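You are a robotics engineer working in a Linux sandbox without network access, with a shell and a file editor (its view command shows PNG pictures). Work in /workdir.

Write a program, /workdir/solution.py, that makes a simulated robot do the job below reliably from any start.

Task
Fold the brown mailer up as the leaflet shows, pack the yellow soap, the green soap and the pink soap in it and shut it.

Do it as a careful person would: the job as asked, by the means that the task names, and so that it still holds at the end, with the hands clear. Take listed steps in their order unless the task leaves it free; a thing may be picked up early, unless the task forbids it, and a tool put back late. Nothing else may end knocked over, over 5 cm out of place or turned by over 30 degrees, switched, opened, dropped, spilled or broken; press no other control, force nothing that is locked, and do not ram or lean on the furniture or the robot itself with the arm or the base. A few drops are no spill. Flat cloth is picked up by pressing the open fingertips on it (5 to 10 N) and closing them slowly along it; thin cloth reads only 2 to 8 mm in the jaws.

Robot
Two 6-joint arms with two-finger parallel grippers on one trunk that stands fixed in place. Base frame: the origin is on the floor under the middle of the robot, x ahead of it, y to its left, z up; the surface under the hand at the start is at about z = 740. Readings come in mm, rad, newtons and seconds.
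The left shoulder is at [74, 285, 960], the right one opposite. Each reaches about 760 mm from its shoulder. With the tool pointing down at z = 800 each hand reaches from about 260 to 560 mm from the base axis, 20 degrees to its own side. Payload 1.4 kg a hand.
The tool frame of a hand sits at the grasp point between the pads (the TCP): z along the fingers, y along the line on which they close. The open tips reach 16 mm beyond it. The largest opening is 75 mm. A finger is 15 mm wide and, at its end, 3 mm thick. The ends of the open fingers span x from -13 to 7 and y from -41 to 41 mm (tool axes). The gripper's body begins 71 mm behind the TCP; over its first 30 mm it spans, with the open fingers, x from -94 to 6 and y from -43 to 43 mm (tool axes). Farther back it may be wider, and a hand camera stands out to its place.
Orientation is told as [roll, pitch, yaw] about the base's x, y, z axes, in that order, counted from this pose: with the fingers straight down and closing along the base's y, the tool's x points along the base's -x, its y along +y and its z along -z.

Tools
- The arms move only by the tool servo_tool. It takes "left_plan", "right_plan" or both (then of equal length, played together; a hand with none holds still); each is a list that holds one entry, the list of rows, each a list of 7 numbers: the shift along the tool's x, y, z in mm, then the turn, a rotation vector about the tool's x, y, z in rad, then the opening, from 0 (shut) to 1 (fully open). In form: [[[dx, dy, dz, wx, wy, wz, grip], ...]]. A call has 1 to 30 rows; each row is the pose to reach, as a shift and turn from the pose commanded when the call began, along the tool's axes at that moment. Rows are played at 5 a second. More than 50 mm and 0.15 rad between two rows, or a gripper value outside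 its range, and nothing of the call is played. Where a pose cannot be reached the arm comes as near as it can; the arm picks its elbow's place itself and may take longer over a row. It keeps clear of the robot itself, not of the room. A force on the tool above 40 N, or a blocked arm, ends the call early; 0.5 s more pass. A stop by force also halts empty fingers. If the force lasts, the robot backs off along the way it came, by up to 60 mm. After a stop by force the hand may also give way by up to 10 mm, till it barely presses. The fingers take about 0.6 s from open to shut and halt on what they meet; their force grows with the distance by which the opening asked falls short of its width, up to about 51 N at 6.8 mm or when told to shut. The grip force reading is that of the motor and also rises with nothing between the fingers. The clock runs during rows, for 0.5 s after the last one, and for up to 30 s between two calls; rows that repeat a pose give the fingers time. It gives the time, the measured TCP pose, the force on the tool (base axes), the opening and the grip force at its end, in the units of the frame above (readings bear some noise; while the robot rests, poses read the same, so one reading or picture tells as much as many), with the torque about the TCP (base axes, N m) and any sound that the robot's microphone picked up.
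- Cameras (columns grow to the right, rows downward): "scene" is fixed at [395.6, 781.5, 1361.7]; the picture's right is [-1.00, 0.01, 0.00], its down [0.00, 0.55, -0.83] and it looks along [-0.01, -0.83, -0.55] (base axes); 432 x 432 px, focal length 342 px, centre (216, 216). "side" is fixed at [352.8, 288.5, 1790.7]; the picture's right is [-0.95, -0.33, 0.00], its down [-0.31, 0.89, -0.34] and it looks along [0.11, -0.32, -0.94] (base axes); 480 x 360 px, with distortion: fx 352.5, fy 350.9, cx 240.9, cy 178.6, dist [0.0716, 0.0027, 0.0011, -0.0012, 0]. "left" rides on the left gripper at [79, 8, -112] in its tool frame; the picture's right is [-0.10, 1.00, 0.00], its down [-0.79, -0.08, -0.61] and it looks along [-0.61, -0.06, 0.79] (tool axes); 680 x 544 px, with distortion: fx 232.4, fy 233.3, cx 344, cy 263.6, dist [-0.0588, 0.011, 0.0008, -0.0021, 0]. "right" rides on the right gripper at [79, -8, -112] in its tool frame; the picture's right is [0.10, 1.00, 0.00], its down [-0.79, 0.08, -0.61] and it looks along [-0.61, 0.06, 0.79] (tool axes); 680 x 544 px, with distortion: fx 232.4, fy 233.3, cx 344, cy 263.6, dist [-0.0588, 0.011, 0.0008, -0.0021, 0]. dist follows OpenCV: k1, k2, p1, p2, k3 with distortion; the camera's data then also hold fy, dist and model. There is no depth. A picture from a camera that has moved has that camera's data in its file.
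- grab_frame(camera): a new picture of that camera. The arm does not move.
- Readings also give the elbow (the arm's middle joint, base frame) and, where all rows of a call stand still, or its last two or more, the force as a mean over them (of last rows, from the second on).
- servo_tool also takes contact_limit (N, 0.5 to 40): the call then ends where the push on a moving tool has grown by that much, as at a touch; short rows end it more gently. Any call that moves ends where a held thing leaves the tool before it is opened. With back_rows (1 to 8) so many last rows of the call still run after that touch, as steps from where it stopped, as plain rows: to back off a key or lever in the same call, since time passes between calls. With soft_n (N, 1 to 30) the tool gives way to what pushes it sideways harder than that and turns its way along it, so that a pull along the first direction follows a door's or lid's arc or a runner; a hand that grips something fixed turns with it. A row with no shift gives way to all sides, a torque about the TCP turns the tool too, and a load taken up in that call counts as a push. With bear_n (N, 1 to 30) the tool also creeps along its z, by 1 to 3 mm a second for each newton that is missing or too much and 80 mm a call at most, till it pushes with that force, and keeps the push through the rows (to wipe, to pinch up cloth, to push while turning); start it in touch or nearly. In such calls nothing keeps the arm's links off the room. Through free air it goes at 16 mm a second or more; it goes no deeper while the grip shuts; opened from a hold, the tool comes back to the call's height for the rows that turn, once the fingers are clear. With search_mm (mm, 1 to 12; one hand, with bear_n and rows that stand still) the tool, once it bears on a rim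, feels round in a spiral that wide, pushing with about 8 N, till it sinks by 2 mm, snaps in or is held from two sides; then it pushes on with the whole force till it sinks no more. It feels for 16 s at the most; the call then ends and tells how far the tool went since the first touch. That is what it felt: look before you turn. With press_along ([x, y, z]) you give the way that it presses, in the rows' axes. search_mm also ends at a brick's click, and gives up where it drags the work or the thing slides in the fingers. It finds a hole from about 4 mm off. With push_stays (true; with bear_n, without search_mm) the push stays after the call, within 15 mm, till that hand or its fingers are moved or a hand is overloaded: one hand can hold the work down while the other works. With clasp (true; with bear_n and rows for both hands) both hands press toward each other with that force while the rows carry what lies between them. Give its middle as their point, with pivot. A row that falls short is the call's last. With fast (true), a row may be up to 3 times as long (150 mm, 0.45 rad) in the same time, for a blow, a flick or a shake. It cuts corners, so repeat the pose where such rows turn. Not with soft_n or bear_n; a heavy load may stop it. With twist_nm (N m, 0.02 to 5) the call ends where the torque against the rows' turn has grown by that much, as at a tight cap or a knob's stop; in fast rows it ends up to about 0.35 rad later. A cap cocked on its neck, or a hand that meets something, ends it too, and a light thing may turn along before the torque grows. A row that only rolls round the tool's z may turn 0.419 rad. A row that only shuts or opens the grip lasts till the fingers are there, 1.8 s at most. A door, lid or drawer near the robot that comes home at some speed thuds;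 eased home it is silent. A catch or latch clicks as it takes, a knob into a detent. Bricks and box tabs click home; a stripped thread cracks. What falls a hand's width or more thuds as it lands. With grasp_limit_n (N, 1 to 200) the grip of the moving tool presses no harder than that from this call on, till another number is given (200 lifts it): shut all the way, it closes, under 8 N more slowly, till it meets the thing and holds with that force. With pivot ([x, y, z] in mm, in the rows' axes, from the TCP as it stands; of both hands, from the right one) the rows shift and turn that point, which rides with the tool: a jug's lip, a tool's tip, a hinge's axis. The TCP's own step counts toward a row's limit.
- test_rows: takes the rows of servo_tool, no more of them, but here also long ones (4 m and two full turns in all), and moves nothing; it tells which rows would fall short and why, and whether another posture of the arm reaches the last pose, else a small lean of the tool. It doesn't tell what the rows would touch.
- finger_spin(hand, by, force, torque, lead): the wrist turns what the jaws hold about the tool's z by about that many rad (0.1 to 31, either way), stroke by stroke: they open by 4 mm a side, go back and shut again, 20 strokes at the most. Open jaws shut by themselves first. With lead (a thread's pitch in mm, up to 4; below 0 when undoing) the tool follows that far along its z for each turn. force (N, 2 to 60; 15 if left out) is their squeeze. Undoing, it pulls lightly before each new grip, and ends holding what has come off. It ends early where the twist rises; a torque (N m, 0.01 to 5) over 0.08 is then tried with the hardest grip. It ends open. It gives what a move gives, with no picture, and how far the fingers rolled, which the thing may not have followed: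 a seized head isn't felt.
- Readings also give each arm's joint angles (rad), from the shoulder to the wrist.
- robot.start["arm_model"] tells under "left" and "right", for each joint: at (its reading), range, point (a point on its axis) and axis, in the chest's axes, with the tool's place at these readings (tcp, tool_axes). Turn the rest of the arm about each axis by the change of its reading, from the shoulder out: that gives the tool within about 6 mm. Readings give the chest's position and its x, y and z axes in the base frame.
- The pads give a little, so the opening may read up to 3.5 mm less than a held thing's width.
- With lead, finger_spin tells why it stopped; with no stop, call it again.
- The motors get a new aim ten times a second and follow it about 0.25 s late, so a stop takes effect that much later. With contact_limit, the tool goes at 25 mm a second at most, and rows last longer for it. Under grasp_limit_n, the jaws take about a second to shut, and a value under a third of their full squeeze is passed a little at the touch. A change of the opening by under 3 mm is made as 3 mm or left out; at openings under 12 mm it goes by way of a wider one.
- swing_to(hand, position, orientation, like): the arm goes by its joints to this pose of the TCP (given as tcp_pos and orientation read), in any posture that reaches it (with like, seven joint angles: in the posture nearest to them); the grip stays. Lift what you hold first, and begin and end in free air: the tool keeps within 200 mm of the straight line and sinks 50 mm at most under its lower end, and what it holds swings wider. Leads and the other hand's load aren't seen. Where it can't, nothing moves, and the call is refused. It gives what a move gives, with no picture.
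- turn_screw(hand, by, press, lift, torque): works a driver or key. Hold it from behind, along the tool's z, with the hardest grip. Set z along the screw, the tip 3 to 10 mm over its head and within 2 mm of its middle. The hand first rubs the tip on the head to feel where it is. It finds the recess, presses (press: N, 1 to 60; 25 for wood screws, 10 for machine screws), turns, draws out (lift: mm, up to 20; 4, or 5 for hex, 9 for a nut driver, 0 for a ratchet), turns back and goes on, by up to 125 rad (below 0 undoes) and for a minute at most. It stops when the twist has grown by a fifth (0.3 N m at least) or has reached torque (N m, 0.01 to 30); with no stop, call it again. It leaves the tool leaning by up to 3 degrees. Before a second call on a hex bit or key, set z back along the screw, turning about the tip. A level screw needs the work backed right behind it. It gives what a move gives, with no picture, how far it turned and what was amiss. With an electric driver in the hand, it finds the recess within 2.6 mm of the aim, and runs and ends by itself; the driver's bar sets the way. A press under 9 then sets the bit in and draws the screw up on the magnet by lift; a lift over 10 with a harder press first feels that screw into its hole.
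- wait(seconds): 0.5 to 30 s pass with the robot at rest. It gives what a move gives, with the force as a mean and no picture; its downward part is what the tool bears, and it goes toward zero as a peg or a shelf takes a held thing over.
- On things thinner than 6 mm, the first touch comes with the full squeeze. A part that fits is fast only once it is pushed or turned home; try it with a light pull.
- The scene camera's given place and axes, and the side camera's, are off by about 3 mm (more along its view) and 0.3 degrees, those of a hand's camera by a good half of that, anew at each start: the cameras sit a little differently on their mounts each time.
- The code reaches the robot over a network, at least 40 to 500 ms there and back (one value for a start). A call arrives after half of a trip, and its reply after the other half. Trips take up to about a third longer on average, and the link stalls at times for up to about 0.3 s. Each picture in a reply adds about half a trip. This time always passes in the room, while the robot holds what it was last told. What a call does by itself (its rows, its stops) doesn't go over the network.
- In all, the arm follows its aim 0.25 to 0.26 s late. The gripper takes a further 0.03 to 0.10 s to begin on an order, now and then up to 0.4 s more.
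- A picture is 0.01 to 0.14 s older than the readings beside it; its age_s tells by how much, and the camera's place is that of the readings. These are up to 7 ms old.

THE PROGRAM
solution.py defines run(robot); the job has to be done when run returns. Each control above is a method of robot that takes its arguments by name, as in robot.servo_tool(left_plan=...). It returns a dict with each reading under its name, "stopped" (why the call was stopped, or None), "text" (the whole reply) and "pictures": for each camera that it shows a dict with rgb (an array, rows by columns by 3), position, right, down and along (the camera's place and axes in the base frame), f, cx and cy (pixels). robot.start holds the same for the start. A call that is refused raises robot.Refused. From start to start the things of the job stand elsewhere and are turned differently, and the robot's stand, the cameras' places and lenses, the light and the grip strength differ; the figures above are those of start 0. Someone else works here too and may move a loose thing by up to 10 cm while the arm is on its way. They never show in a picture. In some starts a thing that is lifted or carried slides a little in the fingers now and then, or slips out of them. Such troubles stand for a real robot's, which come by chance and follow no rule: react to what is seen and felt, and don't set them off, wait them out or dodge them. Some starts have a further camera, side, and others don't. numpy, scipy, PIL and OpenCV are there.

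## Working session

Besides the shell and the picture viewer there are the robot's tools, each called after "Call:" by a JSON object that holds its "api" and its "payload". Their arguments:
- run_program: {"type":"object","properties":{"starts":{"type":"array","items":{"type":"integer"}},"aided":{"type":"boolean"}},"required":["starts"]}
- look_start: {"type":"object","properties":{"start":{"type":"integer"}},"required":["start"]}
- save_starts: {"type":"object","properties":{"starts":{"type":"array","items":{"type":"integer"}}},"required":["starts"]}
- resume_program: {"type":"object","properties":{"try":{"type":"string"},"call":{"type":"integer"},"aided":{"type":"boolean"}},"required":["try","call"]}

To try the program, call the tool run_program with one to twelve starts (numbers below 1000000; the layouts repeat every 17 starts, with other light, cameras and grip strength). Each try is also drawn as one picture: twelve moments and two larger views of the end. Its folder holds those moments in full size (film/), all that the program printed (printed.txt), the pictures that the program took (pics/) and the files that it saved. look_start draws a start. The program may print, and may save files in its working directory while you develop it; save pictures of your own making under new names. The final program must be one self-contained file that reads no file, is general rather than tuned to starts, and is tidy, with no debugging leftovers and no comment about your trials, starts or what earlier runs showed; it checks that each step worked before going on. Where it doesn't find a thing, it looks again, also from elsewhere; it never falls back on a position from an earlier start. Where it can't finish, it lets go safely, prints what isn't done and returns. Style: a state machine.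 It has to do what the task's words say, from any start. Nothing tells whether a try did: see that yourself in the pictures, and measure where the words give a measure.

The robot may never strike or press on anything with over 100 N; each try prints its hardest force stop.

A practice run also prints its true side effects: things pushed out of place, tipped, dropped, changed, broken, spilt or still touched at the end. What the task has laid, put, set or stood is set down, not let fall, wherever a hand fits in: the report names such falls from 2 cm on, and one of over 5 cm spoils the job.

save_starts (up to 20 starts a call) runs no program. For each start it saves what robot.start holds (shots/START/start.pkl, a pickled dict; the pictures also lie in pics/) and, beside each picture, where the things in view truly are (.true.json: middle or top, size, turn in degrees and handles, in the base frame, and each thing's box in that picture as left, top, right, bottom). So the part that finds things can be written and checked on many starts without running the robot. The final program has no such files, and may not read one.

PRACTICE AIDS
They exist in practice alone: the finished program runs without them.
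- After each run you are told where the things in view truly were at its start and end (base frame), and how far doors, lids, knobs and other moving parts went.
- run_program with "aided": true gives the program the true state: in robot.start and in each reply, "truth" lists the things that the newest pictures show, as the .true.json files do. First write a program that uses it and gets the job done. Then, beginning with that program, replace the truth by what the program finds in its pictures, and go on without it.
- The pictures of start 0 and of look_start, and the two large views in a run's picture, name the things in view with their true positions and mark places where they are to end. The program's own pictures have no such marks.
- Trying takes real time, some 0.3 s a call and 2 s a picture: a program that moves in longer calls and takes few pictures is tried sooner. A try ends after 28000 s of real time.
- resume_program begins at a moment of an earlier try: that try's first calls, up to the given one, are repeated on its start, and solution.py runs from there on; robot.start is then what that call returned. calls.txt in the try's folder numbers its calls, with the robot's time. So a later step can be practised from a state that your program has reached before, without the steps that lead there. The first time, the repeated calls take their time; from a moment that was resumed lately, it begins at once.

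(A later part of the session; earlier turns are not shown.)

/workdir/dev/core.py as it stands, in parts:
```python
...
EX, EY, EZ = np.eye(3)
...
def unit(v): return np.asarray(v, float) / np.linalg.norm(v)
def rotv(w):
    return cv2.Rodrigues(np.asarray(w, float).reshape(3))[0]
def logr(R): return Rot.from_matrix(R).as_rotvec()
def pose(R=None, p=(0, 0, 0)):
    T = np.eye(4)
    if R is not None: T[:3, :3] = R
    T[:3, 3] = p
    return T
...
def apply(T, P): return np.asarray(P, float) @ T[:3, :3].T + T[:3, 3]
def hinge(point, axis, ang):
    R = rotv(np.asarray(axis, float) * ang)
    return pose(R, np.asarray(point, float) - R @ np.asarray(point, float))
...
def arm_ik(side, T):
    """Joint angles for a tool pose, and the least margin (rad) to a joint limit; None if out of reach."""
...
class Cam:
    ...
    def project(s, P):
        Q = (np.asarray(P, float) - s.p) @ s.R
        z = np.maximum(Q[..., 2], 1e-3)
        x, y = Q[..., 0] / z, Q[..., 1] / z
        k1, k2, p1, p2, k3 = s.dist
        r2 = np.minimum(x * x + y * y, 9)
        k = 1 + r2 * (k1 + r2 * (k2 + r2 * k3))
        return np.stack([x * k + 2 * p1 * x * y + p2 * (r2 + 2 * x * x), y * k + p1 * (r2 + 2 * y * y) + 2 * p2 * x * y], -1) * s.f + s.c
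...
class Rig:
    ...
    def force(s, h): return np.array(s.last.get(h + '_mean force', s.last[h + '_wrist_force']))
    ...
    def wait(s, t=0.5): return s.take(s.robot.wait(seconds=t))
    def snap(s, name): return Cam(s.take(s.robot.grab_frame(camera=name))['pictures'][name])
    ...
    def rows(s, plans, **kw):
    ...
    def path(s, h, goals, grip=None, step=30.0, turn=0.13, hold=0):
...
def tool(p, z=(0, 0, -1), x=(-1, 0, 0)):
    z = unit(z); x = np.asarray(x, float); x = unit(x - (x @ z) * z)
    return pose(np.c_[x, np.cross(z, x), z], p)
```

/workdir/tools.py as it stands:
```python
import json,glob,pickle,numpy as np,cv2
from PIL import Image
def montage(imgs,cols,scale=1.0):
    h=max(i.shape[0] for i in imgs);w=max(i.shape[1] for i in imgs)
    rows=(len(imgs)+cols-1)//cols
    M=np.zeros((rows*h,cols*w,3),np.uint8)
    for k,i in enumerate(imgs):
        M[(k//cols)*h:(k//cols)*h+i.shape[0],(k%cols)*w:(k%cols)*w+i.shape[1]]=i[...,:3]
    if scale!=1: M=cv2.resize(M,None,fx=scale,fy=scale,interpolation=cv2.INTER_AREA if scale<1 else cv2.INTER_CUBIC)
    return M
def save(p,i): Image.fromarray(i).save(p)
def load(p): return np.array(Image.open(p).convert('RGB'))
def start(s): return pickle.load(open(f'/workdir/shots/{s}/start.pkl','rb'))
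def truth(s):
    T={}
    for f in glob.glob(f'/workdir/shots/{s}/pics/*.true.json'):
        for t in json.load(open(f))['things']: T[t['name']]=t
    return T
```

View /workdir/tmp/m.png

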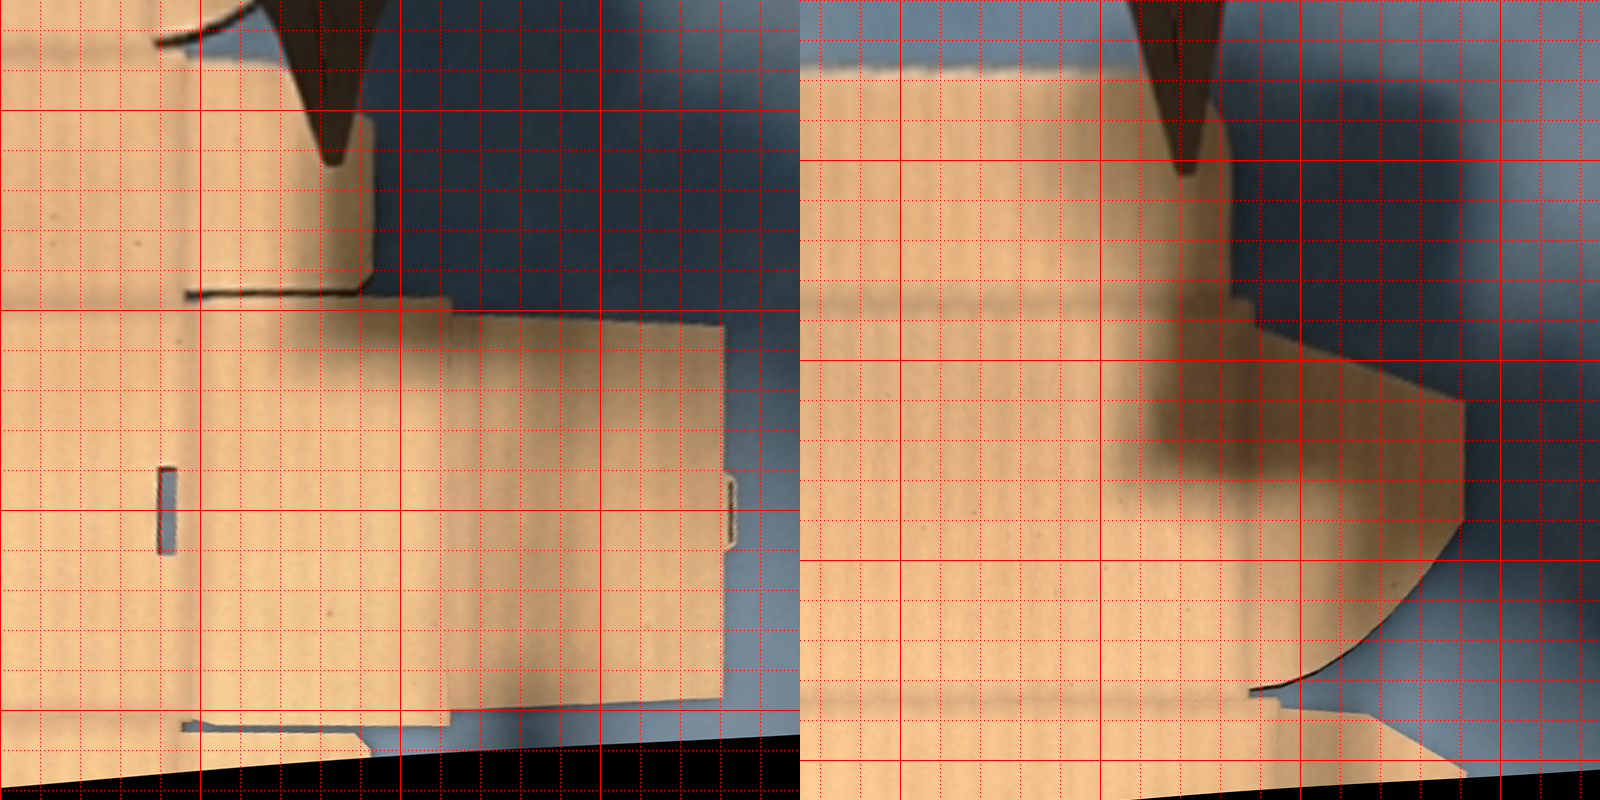

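```bash
cd /workdir/dev && cat > model.py <<'EOF'
from core import *
from scipy.spatial import ConvexHull

HALF = 1.4          # half the card's thickness

def _mirror(pts): return pts + [(-x, y) for x, y in reversed(pts)]
def _panels():
    tuck = [(83, 214.1), (83, 251), (81.3, 259.4), (76.6, 266.6), (69.4, 271.3), (61, 273)]
    P = {'base': (None, None, None, [(98.3, -51.5), (98.3, 51.5), (-98.3, 51.5), (-98.3, -51.5)]),
         'front': ('base', (0, -51.5), (-1, 0), _mirror([(95, -51.5), (95, -115.5), (12, -115.5), (10, -109), (5, -104.8)])),
         'back': ('base', (0, 51.5), (1, 0), _mirror([(95, 51.5), (95, 114.8)])),
         'lid': ('back', (0, 114.8), (1, 0), _mirror([(86.5, 114.8), (86.5, 214.1)])),
         'tuck': ('lid', (0, 214.1), (1, 0), _mirror(tuck))}
    ear = [(95, 55.5), (139, 55.5), (143.2, 60), (143.2, 97), (117.5, 111.5), (95, 112.8)]
    wing = [(86.5, 117.7), (95, 118.7), (103, 121.3), (112, 126.5), (122, 135), (132, 147), (141, 160), (141, 189.5), (86.5, 209)]
    for s, k in ((-1, 'L'), (1, 'R')):
        side = lambda pts, f=1: [(s * x, f * y) for x, y in pts]
        both = lambda pts: side(pts) + side(pts[::-1], -1)
        ax = (0, -s)
        P['fear' + k] = ('front', (s * 95, 0), ax, side(ear, -1))
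        P['bear' + k] = ('back', (s * 95, 0), ax, side(ear))
        P['wing' + k] = ('lid', (s * 86.5, 0), ax, side(wing))
        P['outer' + k] = ('base', (s * 98.3, 0), ax, both([(98.3, 53.4), (161.3, 53.4)]))
        P['top' + k] = ('outer' + k, (s * 161.3, 0), ax, both([(161.3, 49.4), (168.1, 49.2)]))
        P['inner' + k] = ('top' + k, (s * 168.1, 0), ax, both([(168.1, 49.2), (230.5, 46.6)]))
    return P

PANELS = _panels()
NAMES = list(PANELS)
IDX = {n: i for i, n in enumerate(NAMES)}
PARENT = [IDX.get(PANELS[n][0], -1) for n in NAMES]
PIVOT = np.array([(*(PANELS[n][1] or (0, 0)), 0) for n in NAMES], float)
AXIS = np.array([(*(PANELS[n][2] or (0, 0)), 0) for n in NAMES], float)
POLY = [np.array([(x, y, 0) for x, y in PANELS[n][3]], float) for n in NAMES]
MOVES = np.eye(len(NAMES), dtype=bool)      # MOVES[i, j]: hinge j moves panel i
for _i, _p in enumerate(PARENT):
    if _p >= 0: MOVES[_i] |= MOVES[_p]
ATLAS = np.full((840, 1000), 255, np.uint8)  # panel number at each half millimetre of the flat blank
for _i, _p in enumerate(POLY):
    cv2.fillPoly(ATLAS, [np.round((_p[:, :2] + (250, 130)) * 32).astype(np.int32)], _i, shift=4)

def panel_at(P):
    u = np.clip(np.round((P[..., 0] + 250) * 2), 0, 999).astype(int)
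    v = np.clip(np.round((P[..., 1] + 130) * 2), 0, 839).astype(int)
    return ATLAS[v, u]

def _samples(step=4.0):
    """Points on the panels' rims: place, outward normal, panel, and the hinge it lies on (0 for a cut edge)."""
    out = []
    for i, poly in enumerate(POLY):
        for a, b in zip(poly, np.roll(poly, -1, 0)):
            n = max(1, int(round(np.linalg.norm(b - a) / step)))
            o = np.cross(unit(b - a), EZ)
            if panel_at((a + b) / 2 - o) != i: o = -o
            for t in (np.arange(n) + 0.5) / n:
                p = a + t * (b - a); j = int(panel_at(p + 1.2 * o))
                if j == 255 or (PARENT[j] != i and PARENT[i] != j): out.append((*p, *o, i, 0))
                elif PARENT[j] == i: out.append((*p, *o, i, j))
    for s in (-1, 1):
        for y in (-7, -2.4, 2.4, 7):
            out += [(s * 89.2, y, 0, s, 0, 0, 0, 0), (s * 94.2, y, 0, -s, 0, 0, 0, 0)]
        out += [(s * 91.7, 11, 0, 0, -1, 0, 0, 0), (s * 91.7, -11, 0, 0, 1, 0, 0, 0)]
    out = np.array(out)
    return out[:, :3], out[:, 3:6], out[:, 6].astype(int), out[:, 7].astype(int)
RIM_P, RIM_OUT, RIM_PANEL, RIM_HINGE = _samples()

def frames(T, ang):
    F = [T]
    for i in range(1, len(NAMES)):
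        F.append(F[PARENT[i]] @ hinge(PIVOT[i], AXIS[i], ang[i]))
    return np.array(F)

def cast(F, eye, P):
    """For rays from eye through P: the nearest panel met (-1: none) and where (1 = at P)."""
    R, t = F[:, :3, :3], F[:, :3, 3]
    e = np.einsum('kji,kj->ki', R, eye - t)
    d = np.einsum('kji,nj->kni', R, P - eye)
    s = -e[:, None, 2] / np.where(np.abs(d[..., 2]) < 1e-9, 1e-9, d[..., 2])
    hit = (panel_at(e[:, None] + s[..., None] * d) == np.arange(len(F))[:, None]) & (s > 0)
    return np.where(hit, s, np.inf)

def hand_parts(width):
    """Convex pieces of a gripper, as corner points in its tool frame."""
    box = lambda x, y, z: np.array([(a, b, c) for a in x for b in y for c in z], float)
    ring = lambda r, z: np.array([(-44 + r * np.cos(a), r * np.sin(a), c) for a in np.arange(12) * np.pi / 6 for c in z])
    parts = []
    for s in (-1, 1):
        w = s * width / 2
        parts.append(np.vstack([box((-5, 7), (w, w + 2.6 * s), [17]), box((-62, 8), (w, w + 22 * s), [-48]), box((-62, 8), (w, w + 24 * s), [-60])]))
        parts.append(np.vstack([box((-62, -50), (w, w + 20 * s), [-46]), box((-94, -50), (w, w + 22 * s), (-58, -72))]))
        parts.append(box((-94, 9), (w - 30 * s, w + 25 * s), (-59, -73)))
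    parts += [box((-94, 7), (-44, 44), (-72, -92)), ring(31, (-92, -215)), box((-20, 90), (-14, 14), (-124, -100))]
    return parts
EOF
python3 -c "
import sys; sys.path.insert(0,'..')
from tools import *; from model import *
print(len(RIM_P), NAMES)
o=pickle.load(open('../runs/003_start0/out.pkl','rb'))
ims=[]
for c,T,w in ((o[0][3],o[0][2],75),(o[8],o[7][1],0)):
    im=cv2.resize((255*(c.rgb/255.)**.55).astype(np.uint8),None,fx=2,fy=2,interpolation=cv2.INTER_CUBIC)
    for p in hand_parts(w)[:-2]:
        uv=c.project(apply(T,p))*2+.5
        cv2.polylines(im,[cv2.convexHull(np.round(uv).astype(np.int32))],True,(255,0,0))
    ims.append(im[400:900,300:1050])
save('../tmp/m.png',montage(ims,2))
"
```

```text
995 ['base', 'front', 'back', 'lid', 'tuck', 'fearL', 'bearL', 'wingL', 'outerL', 'topL', 'innerL', 'fearR', 'bearR', 'wingR', 'outerR', 'topR', 'innerR']
```

View /workdir/tmp/m.png

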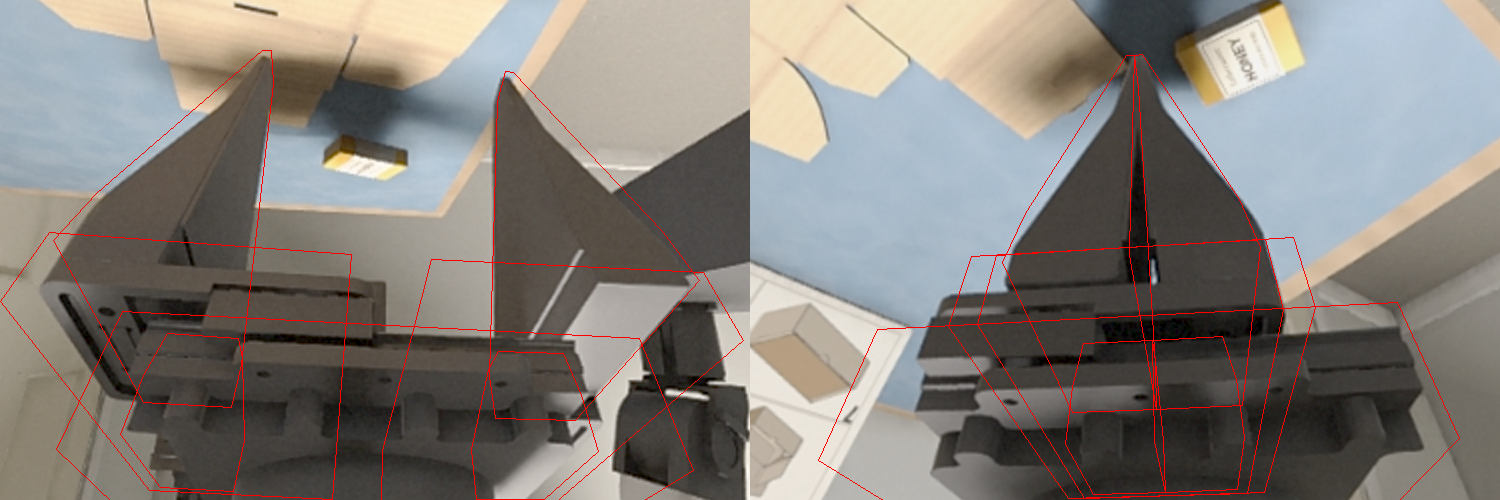

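```bash
cd /workdir/dev && cat > track.py <<'EOF'
from model import *
from scipy.ndimage import gaussian_filter1d
NH = len(NAMES)

class View:
    """A picture, with the grippers masked out; fix is the world-frame correction of the camera's pose."""
    def __init__(s, cam, hands, own=None, fix=None):
        s.cam, s.own = cam, own
        s.img = cv2.GaussianBlur(cam.rgb.astype(np.float32), (0, 0), 0.6)
        s.fix = np.eye(4) if fix is None else fix.copy()
        s.centre = hands[own][0][:3, 3] if own else cam.p
        block = np.zeros(cam.rgb.shape[:2], np.uint8)
        for h, (T, width, fix_h) in hands.items():
            parts = hand_parts(width)
            layer = np.zeros_like(block)
            for part in (parts[:-1] if h == own else parts):
                P = apply(T if h == own else inv(s.fix) @ fix_h @ T, part)
                P = P[(P - cam.p) @ cam.R[:, 2] > 5]
                if len(P) > 2:
                    cv2.fillConvexPoly(layer, cv2.convexHull(np.clip(cam.project(P), -2000, 3000).astype(np.int32)), 1)
            block |= cv2.dilate(layer, np.ones((5, 5), np.uint8))
        s.block = block
    def eye(s): return apply(s.fix, s.cam.p)
    def project(s, P): return s.cam.project(apply(inv(s.fix), P))
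    def colours(s, uv):
        uv = uv.astype(np.float32)
        return (cv2.remap(s.img, uv[..., 0], uv[..., 1], cv2.INTER_LINEAR, borderMode=cv2.BORDER_REPLICATE),
                cv2.remap(s.block, uv[..., 0], uv[..., 1], cv2.INTER_NEAREST, borderMode=cv2.BORDER_CONSTANT, borderValue=1))

def rim(view, F):
    """The cut edges that the camera should see: sample numbers, places on the near face, picture places and normals."""
    k = np.nonzero(RIM_HINGE == 0)[0]
    eye = view.eye(); G = F[RIM_PANEL[k]]
    P = np.einsum('nij,nj->ni', G[:, :3, :3], RIM_P[k]) + G[:, :3, 3]
    out = np.einsum('nij,nj->ni', G[:, :3, :3], RIM_OUT[k]); nz = G[:, :3, 2]
    sight = eye - P; dist = np.linalg.norm(sight, axis=1); sight /= dist[:, None]
    face = (nz * sight).sum(1)
    P = P + nz * (HALF * np.sign(face))[:, None]
    hits = cast(F, eye, P); hits[RIM_PANEL[k], np.arange(len(k))] = np.inf
    uv = view.project(P)
    tg = view.project(P + np.cross(nz, out)) - uv
    scale = np.linalg.norm(tg, axis=1)
    n = np.c_[tg[:, 1], -tg[:, 0]] / np.maximum(scale, 1e-6)[:, None]
    n *= np.sign(((view.project(P + out) - uv) * n).sum(1))[:, None]
    H, W = view.block.shape
    ahead = -sight @ (view.fix[:3, :3] @ view.cam.R[:, 2])
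    ok = (hits.min(0) > 1 - 1.0 / dist) & (np.abs(face) > 0.12) & (ahead > 0.4) & (scale > 0.12)
    ok &= (uv[:, 0] > 3) & (uv[:, 0] < W - 4) & (uv[:, 1] > 3) & (uv[:, 1] < H - 4)
    beyond = cast(F, eye, P + 5 * out); beyond[RIM_PANEL[k], np.arange(len(k))] = np.inf
    on_card = np.isfinite(beyond.min(0)) | (RIM_PANEL[k] == 0)
    cut_seen = (out * sight).sum(1) * view.cam.f[0] / dist * 2 * HALF > 0.8
    return k[ok], P[ok], uv[ok], n[ok], on_card[ok], cut_seen[ok], scale[ok]

def find_edges(view, F, reach):
    k, P, uv, n, on_card, cut_seen, scale = rim(view, F)
    if len(k) == 0: return None
    s = np.arange(-reach - 4, reach + 4.01, 0.5)
    line = uv[:, None] + n[:, None] * s[None, :, None]
    tg = np.c_[-n[:, 1], n[:, 0]][:, None] * np.clip(scale, 0.6, 2)[:, None, None]
    C, blocked = view.colours(line)
    C = (C + view.colours(line + tg)[0] + view.colours(line - tg)[0]) / 3
    inside, outside = C[:, 3:-13], C[:, 13:-3]
    warm = lambda c: (c[..., 0] - c[..., 2]) / (c[..., 0] + c[..., 2] + 20)
    level = np.maximum(inside[..., 0], outside[..., 0]) + 25
    drop = -2 * gaussian_filter1d(C[..., 0] - 0.35 * C[..., 2], 1.2, axis=1, order=1)[:, 8:-8] / level
    is_card = np.clip((warm(inside) - 0.03) / 0.08, 0, 1)
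    to_mat = np.clip((0.02 - np.minimum(warm(outside), warm(C[:, 16:]))) / 0.08, 0, 1)
    score = np.where(on_card[:, None], np.where(cut_seen[:, None], drop, np.abs(drop) * 0.7), np.maximum(drop, 0) * (0.4 + 1.6 * to_mat)) * is_card
    free = cv2.dilate(blocked, np.ones((1, 9), np.uint8))[:, 8:-8] == 0
    s = s[8:-8]
    peak = np.zeros_like(free); peak[:, 1:-1] = (score[:, 1:-1] >= score[:, :-2]) & (score[:, 1:-1] > score[:, 2:])
    score = np.where(free & peak & (score > 0.02), np.sqrt(np.clip(score / 0.15, 0, 1)), 0)
    best = np.argsort(-score, axis=1)[:, :4]
    return dict(k=k, P=P, uv=uv, n=n, off=s[best], w=np.take_along_axis(score, best, 1), seen=free[:, len(s) // 2])

def shift(x, centre): return pose(rotv(x[3:]), centre + x[:3] - rotv(x[3:]) @ centre)

def fit(views, T, ang, box_sd, ang_sd, cam_sd, reaches=(16, 10, 6, 4, 3)):
    """Fits the box's pose, its hinges and the cameras to the edges; each sd is that of the prior (0: fixed)."""
    sd = np.r_[box_sd, ang_sd, np.concatenate(cam_sd)].astype(float)
    free = sd > 0
    x = np.zeros(len(sd)); T0, ang0, fix0 = T.copy(), np.array(ang, float), [v.fix.copy() for v in views]
    for reach in reaches:
        F = frames(T, ang)
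        axes = np.einsum('kij,kj->ki', F[:, :3, :3], AXIS); piv = np.einsum('kij,kj->ki', F[:, :3, :3], PIVOT) + F[:, :3, 3]
        Js, offs, ws, found = [], [], [], []
        for i, v in enumerate(views):
            e = find_edges(v, F, reach); found.append(e)
            if e is None: continue
            P, n = e['P'], e['n']
            g = np.stack([((v.project(P + 0.1 * a) - e['uv']) * n).sum(1) * 10 for a in np.eye(3)], 1)
            J = np.zeros((len(P), len(sd)))
            J[:, :3], J[:, 3:6] = g, np.cross(P - T[:3, 3], g)
            J[:, 6:6 + NH] = np.einsum('nki,ki->nk', np.cross(P[:, None] - piv, g[:, None]), axes) * MOVES[RIM_PANEL[e['k']]]
            c = 6 + NH + 6 * i
            J[:, c:c + 3], J[:, c + 3:c + 6] = -g, -np.cross(P - apply(v.fix, v.centre), g)
            Js.append(J); offs.append(e['off']); ws.append(e['w'])
        if not Js: break
        J, off, w = np.vstack(Js)[:, free], np.vstack(offs), np.vstack(ws)
        d = np.zeros(free.sum()); prior = 1 / sd[free] ** 2
        for width in np.geomspace(reach * 0.7, max(0.8, reach * 0.2), 6):
            r = off - (J @ d)[:, None]
            like = w * np.exp(-0.5 * (r / width) ** 2)
            share = like / (like.sum(1, keepdims=True) + 0.15) * w
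            tot = share.sum(1); aim = (share * off).sum(1) / (tot + 1e-9)
            wt = tot / (4 * max(1.0, width / 2) ** 2)
            Hs = (J * wt[:, None]).T @ J + np.diag(prior)
            d = np.linalg.solve(Hs, J.T @ (wt * aim) - prior * x[free])
        x[free] += d
        T = shift(x[:6], T0[:3, 3]) @ T0; ang = ang0 + x[6:6 + NH]
        for i, v in enumerate(views):
            v.fix = shift(x[6 + NH + 6 * i:][:6], apply(fix0[i], v.centre)) @ fix0[i]
    post = np.zeros(len(sd))
    if Js: post[free] = np.sqrt(np.diag(np.linalg.inv(Hs)))
    F = frames(T, ang); hit, seen = np.zeros((len(views), NH)), np.zeros((len(views), NH))
    for i, v in enumerate(views):
        e = find_edges(v, F, 3)
        if e is None: continue
        good = (e['w'] * (np.abs(e['off']) <= 1.5)).max(1)
        np.add.at(hit[i], RIM_PANEL[e['k']], good * e['seen']); np.add.at(seen[i], RIM_PANEL[e['k']], e['seen'])
    return dict(T=T, ang=ang, sd=post, hit=hit, seen=seen, x=x)
EOF
cat > dbg.py <<'EOF'
from track import *
from PIL import Image
import pickle
TN={'front wall':'front','back wall':'back','lid':'lid','tuck flap':'tuck'}
for s,k in (('left','L'),('right','R')):
    for a,b in (('front ear','fear'),('back ear','bear'),('lid wing','wing'),('outer wall','outer'),('wall top','top'),('inner wall','inner')): TN[s+' '+a]=b+k
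def log(*a):
    with open('log.txt','a') as f: print(*a,file=f)
np.set_printoptions(precision=1,suppress=True,linewidth=200)
def true_state(truth,ang=None):
    ang=np.zeros(NH) if ang is None else ang.copy()
    for n,t in truth.items():
        if n in TN: ang[IDX[TN[n]]]=rad(t['now'])
    m=truth.get('brown mailer')
    T=None if m is None else pose(rotv(EZ*rad(m['yaw'])),m['centre'][:2]+[max(741.4,m['centre'][2])])
    return T,ang
def tstr(truth):
    m=truth.get('brown mailer')
    return (f"box {m['centre']} yaw {m['yaw']} tilt {m['tilt']} " if m else '')+' '.join(f"{TN[n]}={t['now']:.0f}" for n,t in sorted(truth.items(),key=lambda a:IDX.get(TN.get(a[0]),0)) if n in TN)
def astr(ang): return ' '.join(f'{n}={deg(a):.0f}' for n,a in zip(NAMES[1:],ang[1:]))
def overlay(v,T,ang,z=2):
    im=cv2.resize((255*(v.cam.rgb/255.)**.8).astype(np.uint8),None,fx=z,fy=z,interpolation=cv2.INTER_CUBIC)
    e=find_edges(v,frames(T,ang),3)
    if e is not None:
        good=(e['w']*(np.abs(e['off'])<=1.5)).max(1)
        for p,g,s in zip(e['uv'],good,e['seen']):
            if s: cv2.circle(im,tuple(np.round((p+.5)*z-.5).astype(int).tolist()),1,(0,255,0) if g>0.3 else (255,0,0),-1)
    return im
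def imsave(p,i): Image.fromarray(i).save(p)
EOF
cat > t1.py <<'EOF'
import sys; sys.path.insert(0,'..')
from tools import *; from dbg import *
import time
M,o=pickle.load(open('../runs/005_start0/out.pkl','rb'))
M=M@pose(None,(0,0,1.4)); ims=[]
for h,T,c in o:
    t=time.time()
    v=View(c,{h:(T,0,np.eye(4))},h)
    r=fit([v],M,np.zeros(NH),np.zeros(6),np.zeros(NH),[[5,5,5,.06,.06,.06]],(24,16,10,6,4,3))
    print(h,r['x'][-6:-3],deg(r['x'][-3:]),r['sd'][-6:-3],r['hit'].sum().round(),r['seen'].sum(),round(time.time()-t,2))
    ims.append(overlay(v,M,np.zeros(NH))[:700])
save('../tmp/m.png',montage([ims[2],ims[6]],1))
EOF
python3 t1.py
```

```text
right [-2.6 -2.4  1.9] [-1.2  0.4 -1.5] [0.9 1.  0.6] 286.0 299.0 0.09
right [-3.  -0.1  3.5] [-1.2  0.1 -1.5] [0.2 0.4 0.3] 266.0 287.0 0.07
right [-3.1  0.6  3.3] [-1.1 -0.2 -1.2] [0.2 0.4 0.3] 318.0 339.0 0.07
right [-3.8  0.1  0.8] [-0.5 -0.3 -1.2] [0.3 0.5 0.6] 149.0 154.0 0.05
right [-2.7  0.3  1.7] [-1.  -0.1 -1.1] [0.2 0.5 0.2] 253.0 260.0 0.06
left [ 2.5 -2.  -1.2] [-0.2 -0.2 -3.3] [0.4 0.4 0.4] 228.0 249.0 0.06
left [ 2.  -0.5 -3.6] [-0.1  0.1 -3.4] [0.2 0.3 0.2] 319.0 345.0 0.07
left [ 3.2 -0.2 -1.8] [ 0.7 -1.6 -3.2] [0.3 0.3 0.5] 161.0 167.0 0.06
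left [ 3.  -1.5 -3.8] [ 0.2  0.2 -3.6] [0.3 0.5 0.2] 247.0 257.0 0.06
```

View /workdir/tmp/m.png

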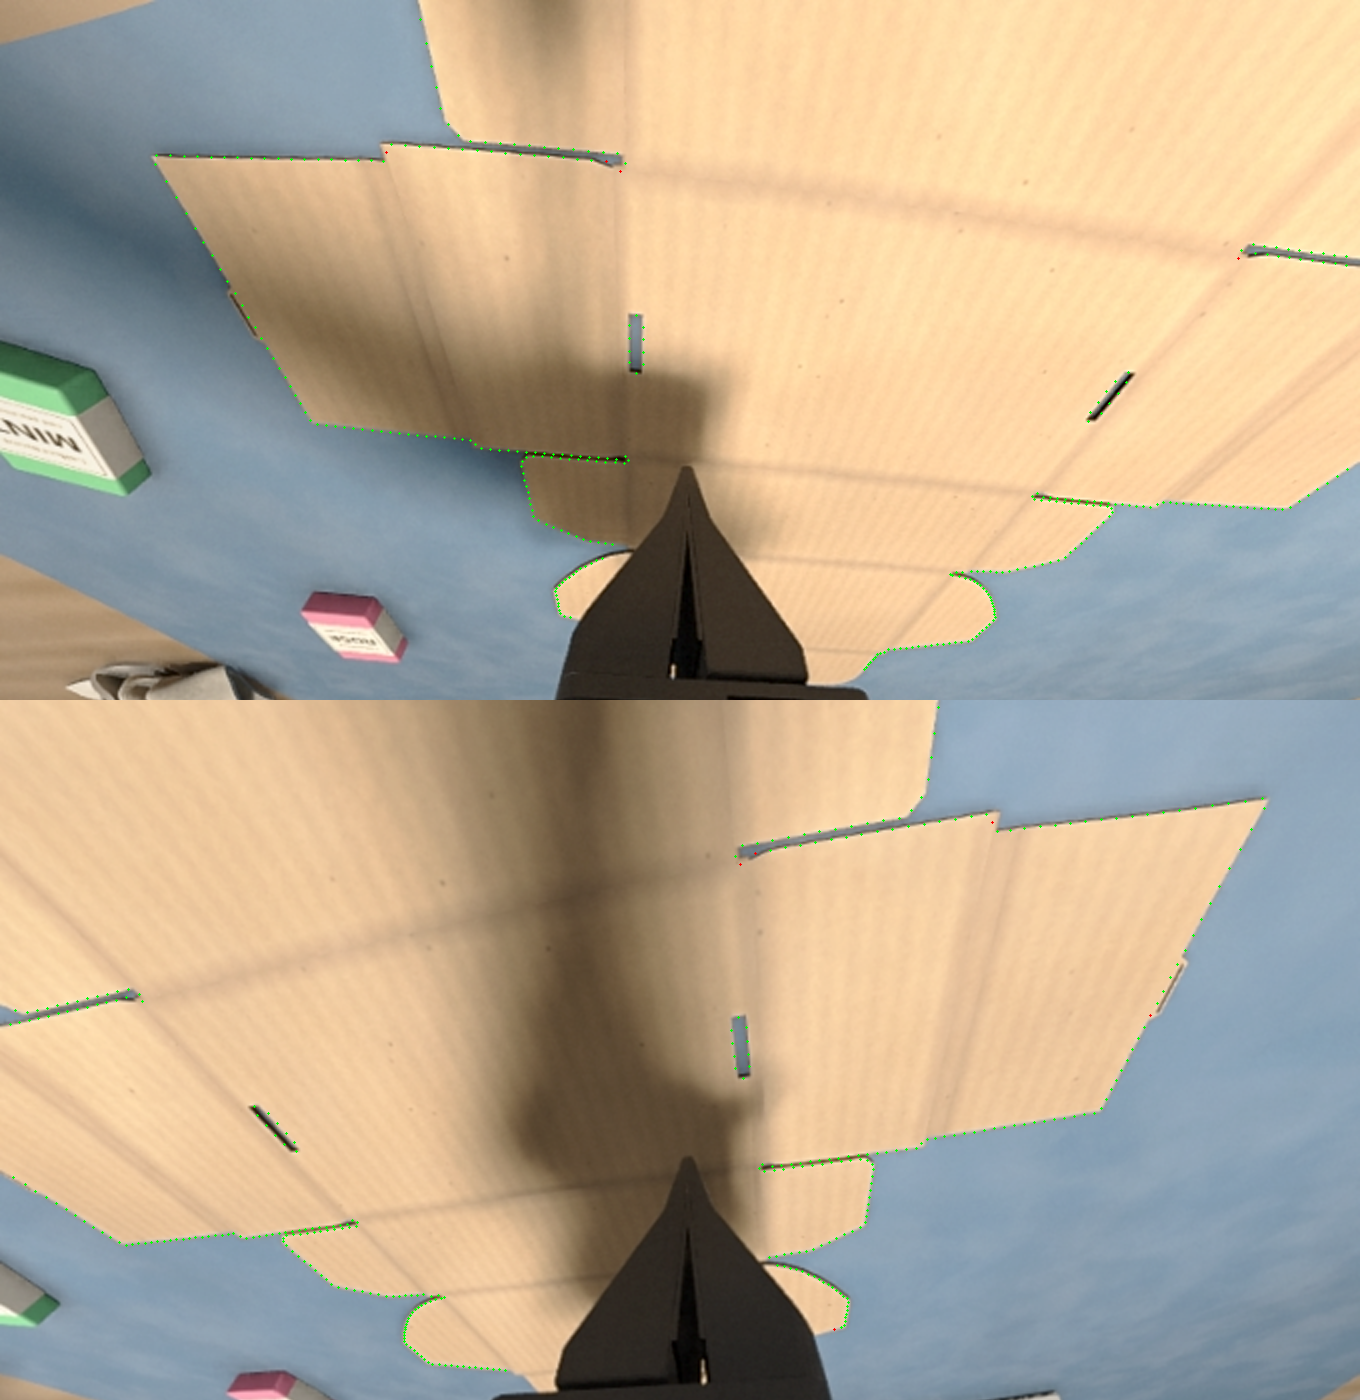

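```bash
cd /workdir/dev && cat > lab.py <<'EOF'
from dbg import *
TIP=vec(1,0,17)
def tipose(p,z=(0,0,-1),x=(0,-1,0),tip=TIP):
    T=tool(p,z,x); T[:3,3]-=T[:3,:3]@tip; return T
def lean(az,tilt):
    """tool z that points down, tilted by tilt degrees toward azimuth az (box frame, 0=+X, 90=+Y)"""
    return vec(np.sin(rad(tilt))*np.cos(rad(az)),np.sin(rad(tilt))*np.sin(rad(az)),-np.cos(rad(tilt)))
class Lab(Rig):
    def __init__(s,robot):
        s.ang=np.zeros(NH); s.M=None; s.n=0; s.calls=0
        super().__init__(robot); s.fix={h:np.eye(4) for h in SIDES}; s.shots=[]
    def take(s,r):
        super().take(r); s.calls+=1
        if 'truth' in r:
            T,s.ang=true_state(s.truth,s.ang)
            if T is not None: s.M=T
        return r
    def dump(s,name):
        pickle.dump((s.cmd,s.grip,s.fix,s.ang,s.M),open(f'/workdir/dev/st_{name}.pkl','wb')); log('DUMP',name,'call',s.calls-1+getattr(s,'c0',0))
    def load(s,name): s.cmd,s.grip,s.fix,s.ang,s.M=pickle.load(open(f'/workdir/dev/st_{name}.pkl','rb'))
    def W(s,h,T): return [s.W(h,t) for t in T] if isinstance(T,list) else inv(s.fix[h])@s.M@T
    def where(s,h,tip=TIP): return apply(inv(s.M)@s.fix[h]@s.tcp(h),tip)
    def hands(s): return {h:(s.tcp(h),s.width(h),s.fix[h]) for h in SIDES}
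    def to(s,h,T,**k):
        G=s.W(h,T)
        for t in (G if isinstance(G,list) else [G]):
            if arm_ik(h,t)[1]<0: log('  unreachable',h,apply(inv(s.M),t[:3,3]),arm_ik(h,t))
        r=s.go(h,G,**k)
        if r['stopped']: log('  stopped',h,r['stopped'])
        return r
    def view(s,name):
        c=s.snap(name)
        return View(c,s.hands(),name if name in SIDES else None,s.fix.get(name))
    def calib(s,h,big=False):
        v=s.view(h)
        r=fit([v],s.M,s.ang,np.zeros(6),np.zeros(NH),[[5,5,5,.06,.06,.06] if big else [3,3,3,.025,.025,.025]],(24,16,10,6,4,3) if big else (12,8,5,3))
        s.fix[h]=v.fix
        log('  calib',h,r['x'][-6:-3],deg(r['x'][-3:]),'hit',r['hit'].sum().round(),'/',r['seen'].sum())
        s.keep(v); return v
    def keep(s,v):
        imsave(f'v{s.n:02d}.png',overlay(v,s.M,s.ang,1)); s.n+=1
    def pic(s,*names):
        for n in names: s.keep(s.view(n))
    def say(s,tag,*hs):
        log(tag,' '.join(f"{h[0]}:{s.where(h)} F{s.M[:3,:3].T@s.force(h)} w{s.width(h):.1f}" for h in hs),'|',tstr(s.truth))
    def pin(s,h,p,z=(0,0,-1),x=(0,-1,0),n=8):
        s.to(h,tipose([p[0],p[1],6],z,x),grip=0)
        kw={} 
        r=s.rows({h:[(s.cmd[h],0)]*8},bear_n=n,push_stays=True,press_along=(s.cmd[h][:3,:3].T@vec(0,0,-1)).tolist())
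        s.cmd[h]=s.tcp(h)
        return r
EOF
cat > exp.py <<'EOF'
from lab import *
def run(robot):
    g=Lab(robot)
    g.to('left',tipose([-20,0,70],x=(-.5,-1,0)),grip=0); g.wait(); g.calib('left',True)
    r=g.pin('left',(-20,0),x=(-.5,-1,0)); log(r['text']); g.say('pin','left')
    w=30; z=lean(180,45); low=vec(1,-(w/2+2),17)
    P=lambda X,Z: tipose([X,-25,Z],z,tip=low)
    log(P(0,0))
    g.to('right',P(238,40),grip=w/75); g.wait(); g.calib('right',True)
    g.to('right',P(238,8)); g.wait(); g.calib('right')
    g.say('above','right'); log(g.where('right',low))
    r=g.to('right',P(238,-8),contact_limit=3,step=3); log(r['text'],g.where('right',low))
    g.wait(); log(g.where('right',low),g.force('right'))
    z0=g.where('right',low)[2]
    g.dump('a')
    for X in (236,233,230,228,226):
        g.to('right',P(X,z0-.5)); log(X,g.where('right',low),g.force('right'))
    g.pic('right')
    for Z in (3,6,10,15):
        g.to('right',P(225-Z/3,z0+Z)); g.say(Z,'right'); log(g.where('right',low))
    g.pic('right','scene')
EOF
cat > last.sh <<'EOF'
#!/bin/bash
d=$(ls -d /workdir/runs/* | tail -1); echo $d; cat $d/log.txt; tail -n 12 $d/printed.txt
EOF
chmod +x last.sh
cat > show.py <<'EOF'
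import sys; sys.path.insert(0,'/workdir')
from tools import *
a=sys.argv[1:]
d=sorted(glob.glob('/workdir/runs/*'))[-1]
if a and a[0].startswith('r'): d=glob.glob(f'/workdir/runs/{a.pop(0)[1:]}*')[0]
fs=sorted(glob.glob(d+'/v*.png'))
if a: fs=[fs[int(i)] for i in a]
ims=[load(f) for f in fs]
ims=[i[:400,40:640] if i.shape[0]==544 else (i[16:416] if i.shape[0]==432 else i) for i in ims]
for f,i in zip(fs,ims): cv2.putText(i,f[-7:-4],(4,16),0,.6,(255,255,0),2)
save('/workdir/tmp/m.png',montage(ims,min(3,len(ims))))
EOF
```

```text
(no output)
```

Call:
{"api": "run_program", "payload": {"starts": [0], "aided": true}}

```text
start 0: the program ran to its end; ended at 24 s after 25 calls; force stops 0; side effects: order box is still touched; picture: runs/006_start0/film.png
truly, at the start (base frame, mm): brown mailer middle [371.0, -9.0, 741.0], turned -105.0 degrees; yellow soap middle [337.0, 270.0, 748.0], turned -115.0 degrees; brown mailer inside top [375.0, -10.0, 743.0], turned -105.0 degrees; green soap middle [333.0, -352.0, 748.0], turned -125.0 degrees; pink soap middle [510.0, -338.0, 748.0], turned -106.0 degrees; brown mailer right inner wall middle [320.0, -201.0, 741.0], turned to -0.0 degrees (shut 90.0, open 0.0); brown mailer right wall top middle [329.0, -168.0, 741.0], turned to -0.0 degrees (shut 90.0, open 0.0); brown mailer right outer wall middle [338.0, -134.0, 741.0], turned to -0.0 degrees (shut 90.0, open 0.0); brown mailer right back ear middle [420.0, -143.0, 741.0], turned to 0.0 degrees (shut 90.0, open 0.0); brown mailer front wall middle [291.0, 12.0, 741.0], turned to 0.0 degrees (shut 90.0, open 0.0); brown mailer right front ear middle [262.0, -102.0, 741.0], turned to -0.0 degrees (shut 90.0, open 0.0); brown mailer left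 front ear middle [322.0, 126.0, 741.0], turned to -0.0 degrees (shut 90.0, open 0.0); brown mailer right lid wing middle [502.0, -157.0, 741.0], turned to 0.0 degrees (shut 90.0, open 0.0); brown mailer left outer wall middle [404.0, 117.0, 741.0], turned to -0.0 degrees (shut 90.0, open 0.0); brown mailer back wall middle [452.0, -30.0, 741.0], turned to -0.0 degrees (shut 90.0, open 0.0); brown mailer left wall top middle [413.0, 151.0, 741.0], turned to -0.0 degrees (shut 90.0, open 0.0)
truly, at the end (base frame, mm): brown mailer middle [373.0, 0.0, 741.0], turned -106.0 degrees; yellow soap middle [337.0, 270.0, 748.0], turned -115.0 degrees; brown mailer inside top [377.0, -1.0, 743.0], turned -106.0 degrees; green soap middle [333.0, -352.0, 748.0], turned -125.0 degrees; pink soap middle [510.0, -338.0, 748.0], turned -106.0 degrees; brown mailer right inner wall middle [317.0, -190.0, 743.0], turned to 0.7 degrees (shut 90.0, open 0.0); brown mailer right wall top middle [327.0, -158.0, 742.0], turned to 0.7 degrees (shut 90.0, open 0.0); brown mailer front wall middle [294.0, 24.0, 742.0], turned to 0.0 degrees (shut 90.0, open 0.0); brown mailer back wall middle [453.0, -23.0, 742.0], turned to 0.0 degrees (shut 90.0, open 0.0); brown mailer right outer wall middle [337.0, -124.0, 742.0], turned to 0.3 degrees (shut 90.0, open 0.0); brown mailer left outer wall middle [410.0, 125.0, 742.0], turned to 0.0 degrees (shut 90.0, open 0.0); brown mailer right front ear middle [262.0, -89.0, 742.0], turned to 0.0 degrees (shut 90.0, open 0.0); brown mailer left front ear middle [329.0, 136.0, 742.0], turned to 0.0 degrees (shut 90.0, open 0.0); brown mailer left back ear middle [485.0, 90.0, 742.0], turned to 0.0 degrees (shut 90.0, open 0.0); brown mailer left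 wall top middle [420.0, 159.0, 742.0], turned to -0.0 degrees (shut 90.0, open 0.0); brown mailer right back ear middle [418.0, -135.0, 742.0], turned to 0.0 degrees (shut 90.0, open 0.0)
truly, parts that move: brown mailer right inner wall turns from 90 (shut) to 0 (open) degrees: -0 at the start, -0 to 0.7 on the way, 0.7 at the end; brown mailer right wall top turns from 90 (shut) to 0 (open) degrees: -0 at the start, -0 to 0.7 on the way, 0.7 at the end; brown mailer right outer wall turns from 90 (shut) to 0 (open) degrees: -0 at the start, -0 to 0.3 on the way, 0.3 at the end; brown mailer right back ear turns from 90 (shut) to 0 (open) degrees: 0 at the start, 0 to 0 on the way, 0 at the end; brown mailer front wall turns from 90 (shut) to 0 (open) degrees: 0 at the start, 0 to 0 on the way, 0 at the end; brown mailer right front ear turns from 90 (shut) to 0 (open) degrees: -0 at the start, -0 to -0 on the way, 0 at the end; brown mailer left front ear turns from 90 (shut) to 0 (open) degrees: -0 at the start, -0 to -0 on the way, 0 at the end; brown mailer right lid wing turns from 90 (shut) to 0 (open) degrees: 0 at the start, 0 to 0 on the way, 0 at the end
```

```bash
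cd /workdir/dev; ./last.sh | grep -v -e chest -e elbow -e joint -e torque -e orientation; python3 show.py -4 -3 -2
```

```text
/workdir/runs/006_start0
  calib left [ 1.7 -3.3 -4.1] [-0.3  0.2 -3.2] hit 353.0 / 408.0
time_s: 6.8
left_tcp_pos: [374.4, 12.9, 759.8]
left_wrist_force: [-0.1, -0.2, 11.7]
left_mean force: [0.82, -0.88, 7.3]
left_still pressing with: 8
left_gripper_width: 0.0
left_grip_force: 39.5
right_tcp_pos: [338.5, -204.4, 953.6]
right_wrist_force: [-0.9, 0.5, 0.7]
right_mean force: [0.01, -0.13, -0.01]
right_gripper_width: 74.9
right_grip_force: 0.0
pin l:[-19.5  -0.7  -2.7] F[0.6 1.  7.3] w0.0 | box [371.0, -9.0, 741.0] yaw -105.0 tilt 0 front=0 back=0 lid=-0 fearL=0 bearL=0 outerL=0 topL=-0 innerL=-0 fearR=0 bearR=0 outerR=0
[[ -0.   -0.7  -0.7  -0. ]
 [ -1.    0.    0.  -24. ]
 [ -0.    0.7  -0.7  24. ]
 [  0.    0.    0.    1. ]]
  calib right [-4.7 -1.2  2.8] [-0.9  1.3 -0.9] hit 276.0 / 324.0
  calib right [ 1.  -0.3  0.1] [ 0.   0.1 -0.2] hit 264.0 / 326.0
above r:[227.8 -24.3  20.2] F[ 0.1 -1.2  2. ] w30.5 | box [371.0, -9.0, 741.0] yaw -105.0 tilt 0 front=0 back=0 fearL=0 bearL=0 outerL=0 topL=-0 fearR=0 bearR=0 outerR=0 topR=-0 innerR=-0
[240.  -24.5   8.4]
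  stopped right stopped in row 5 (right hand): the force on the tool changed by as much as was asked; the commanded pose now lies on the row's line, as far along as the tool got
time_s: 14.4
left_tcp_pos: [374.4, 12.7, 759.8]
left_wrist_force: [-0.9, 1.0, 11.1]
left_still pressing with: 8
left_gripper_width: 0.0
left_grip_force: 39.5
right_tcp_pos: [290.0, -230.4, 765.6]
right_wrist_force: [-0.5, -0.9, -1.7]
right_gripper_width: 30.5
right_grip_force: 0.0
stopped in row 5 (right hand): the force on the tool changed by as much as was asked; the commanded pose now lies on the row's line, as far along as the tool got [238.1 -26.1   2.9]
[238.  -23.5   3. ] [-1.2  0.1  0.3]
DUMP a call 13
236 [236.7 -24.7   2.6] [ 2.1 -6.1  4.4]
233 [234.9 -25.2   2.7] [ 0.4 -5.8  2.4]
230 [232.5 -25.3   2.7] [ 1.4 -5.1  4.9]
228 [232.1 -27.    2.6] [-0.1 -4.9  3.2]
226 [232.5 -21.9   2.7] [-0.6 -4.4  3.9]
3 r:[219.  -28.6  15. ] F[ 4.3  1.3 -2.1] w30.7 | box [373.0, -1.0, 741.0] yaw -106.0 tilt 0 front=0 back=-0 fearL=0 bearL=0 outerL=0 topL=-0 fearR=0 bearR=0 outerR=0 topR=0 innerR=0
[231.4 -28.3   3.3]
6 r:[219.  -26.6  15.1] F[ 6.   1.4 -3.3] w30.7 | box [373.0, 0.0, 741.0] yaw -106.0 tilt 0 front=0 back=0 fearL=0 bearL=0 outerL=0 topL=-0 fearR=0 bearR=0 outerR=0 topR=0 innerR=0
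[231.5 -26.3   3.6]
10 r:[217.4 -26.1  18.3] F[ 6.9  1.4 -1. ] w30.7 | box [373.0, 0.0, 741.0] yaw -106.0 tilt 0 front=0 back=0 fearL=0 bearL=0 outerL=0 topL=-0 fearR=0 bearR=0 outerR=-0 topR=1 innerR=1
[229.9 -25.7   6.8]
15 r:[210.7 -24.7  27.1] F[-0.4  2.4 -2.5] w30.5 | box [373.0, 0.0, 741.0] yaw -106.0 tilt 0 front=0 back=0 fearL=0 bearL=0 outerL=0 topL=-0 fearR=0 bearR=0 outerR=0 topR=1 innerR=1
[222.9 -24.4  15.3]
```

View /workdir/tmp/m.png

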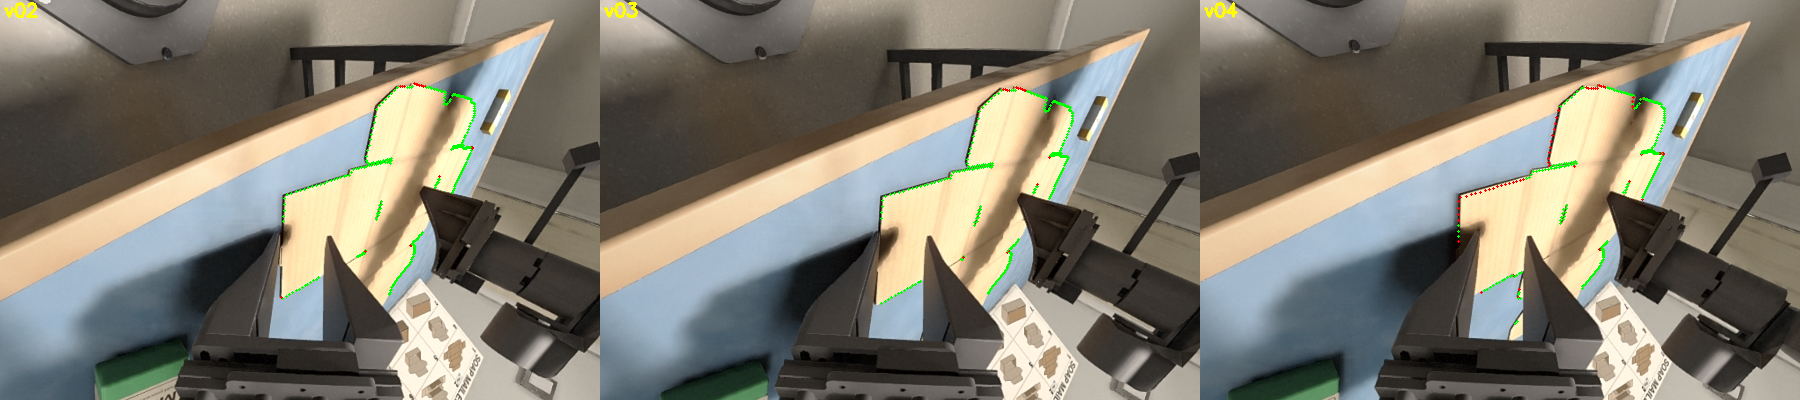

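```bash
cd /workdir/dev && sed -i 's/^HALF = 1.4 /HALF = 1.5 /' model.py && sed -i 's/max(741.4,m\[.centre.\]\[2\])/741.5 if m["centre"][2]<743 else m["centre"][2]/' dbg.py && cat > exp.py <<'EOF'
from lab import *
def run(robot):
    g=Lab(robot); np.set_printoptions(precision=2)
    g.to('left',tipose([-200,0,200]))
    h='right'
    P=lambda X,Y,Z: tipose([X,Y,Z],x=(.3,-1,0))
    g.to(h,P(60,20,60),grip=1); g.wait(); g.calib(h,True)
    g.to(h,P(60,20,12),grip=0); g.wait(); g.calib(h)
    fix=g.fix[h].copy()
    def rep(tag):
        g.fix[h]=fix; a=g.where(h); e=deg(logr(g.tcp(h)[:3,:3]@g.cmd[h][:3,:3].T))
        c=apply(inv(g.M)@fix@g.cmd[h],TIP)
        v=g.view(h); fit([v],g.M,g.ang,np.zeros(6),np.zeros(NH),[[3,3,3,.025,.025,.025]],(8,5,3))
        b=apply(inv(g.M)@v.fix@g.tcp(h),TIP)
        log(tag,'cmd',c,'read',a,'vis',b,'rot',e,deg(logr(v.fix[:3,:3]@fix[:3,:3].T)),'F',g.M[:3,:3].T@g.force(h),g.M[:2,3])
        g.fix[h]=fix
    for Z in (8,6,4,2,0,-2,-4,-6,-10):
        g.to(h,P(60,20,Z)); rep(Z)
    for i in range(2): g.wait(3); rep('wait')
    for Z in (-4,0,4,8,12):
        g.to(h,P(60,20,Z)); rep(Z)
    for X in (62,64,66,68,66,64,62,60):
        g.to(h,P(X,20,12)); rep(X)
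    g.wait(2); rep('w')
    for Y in (22,24,26,28,26,24,22,20):
        g.to(h,P(60,Y,12)); rep(Y)
    g.wait(2); rep('w')
EOF
```

```text
(no output)
```

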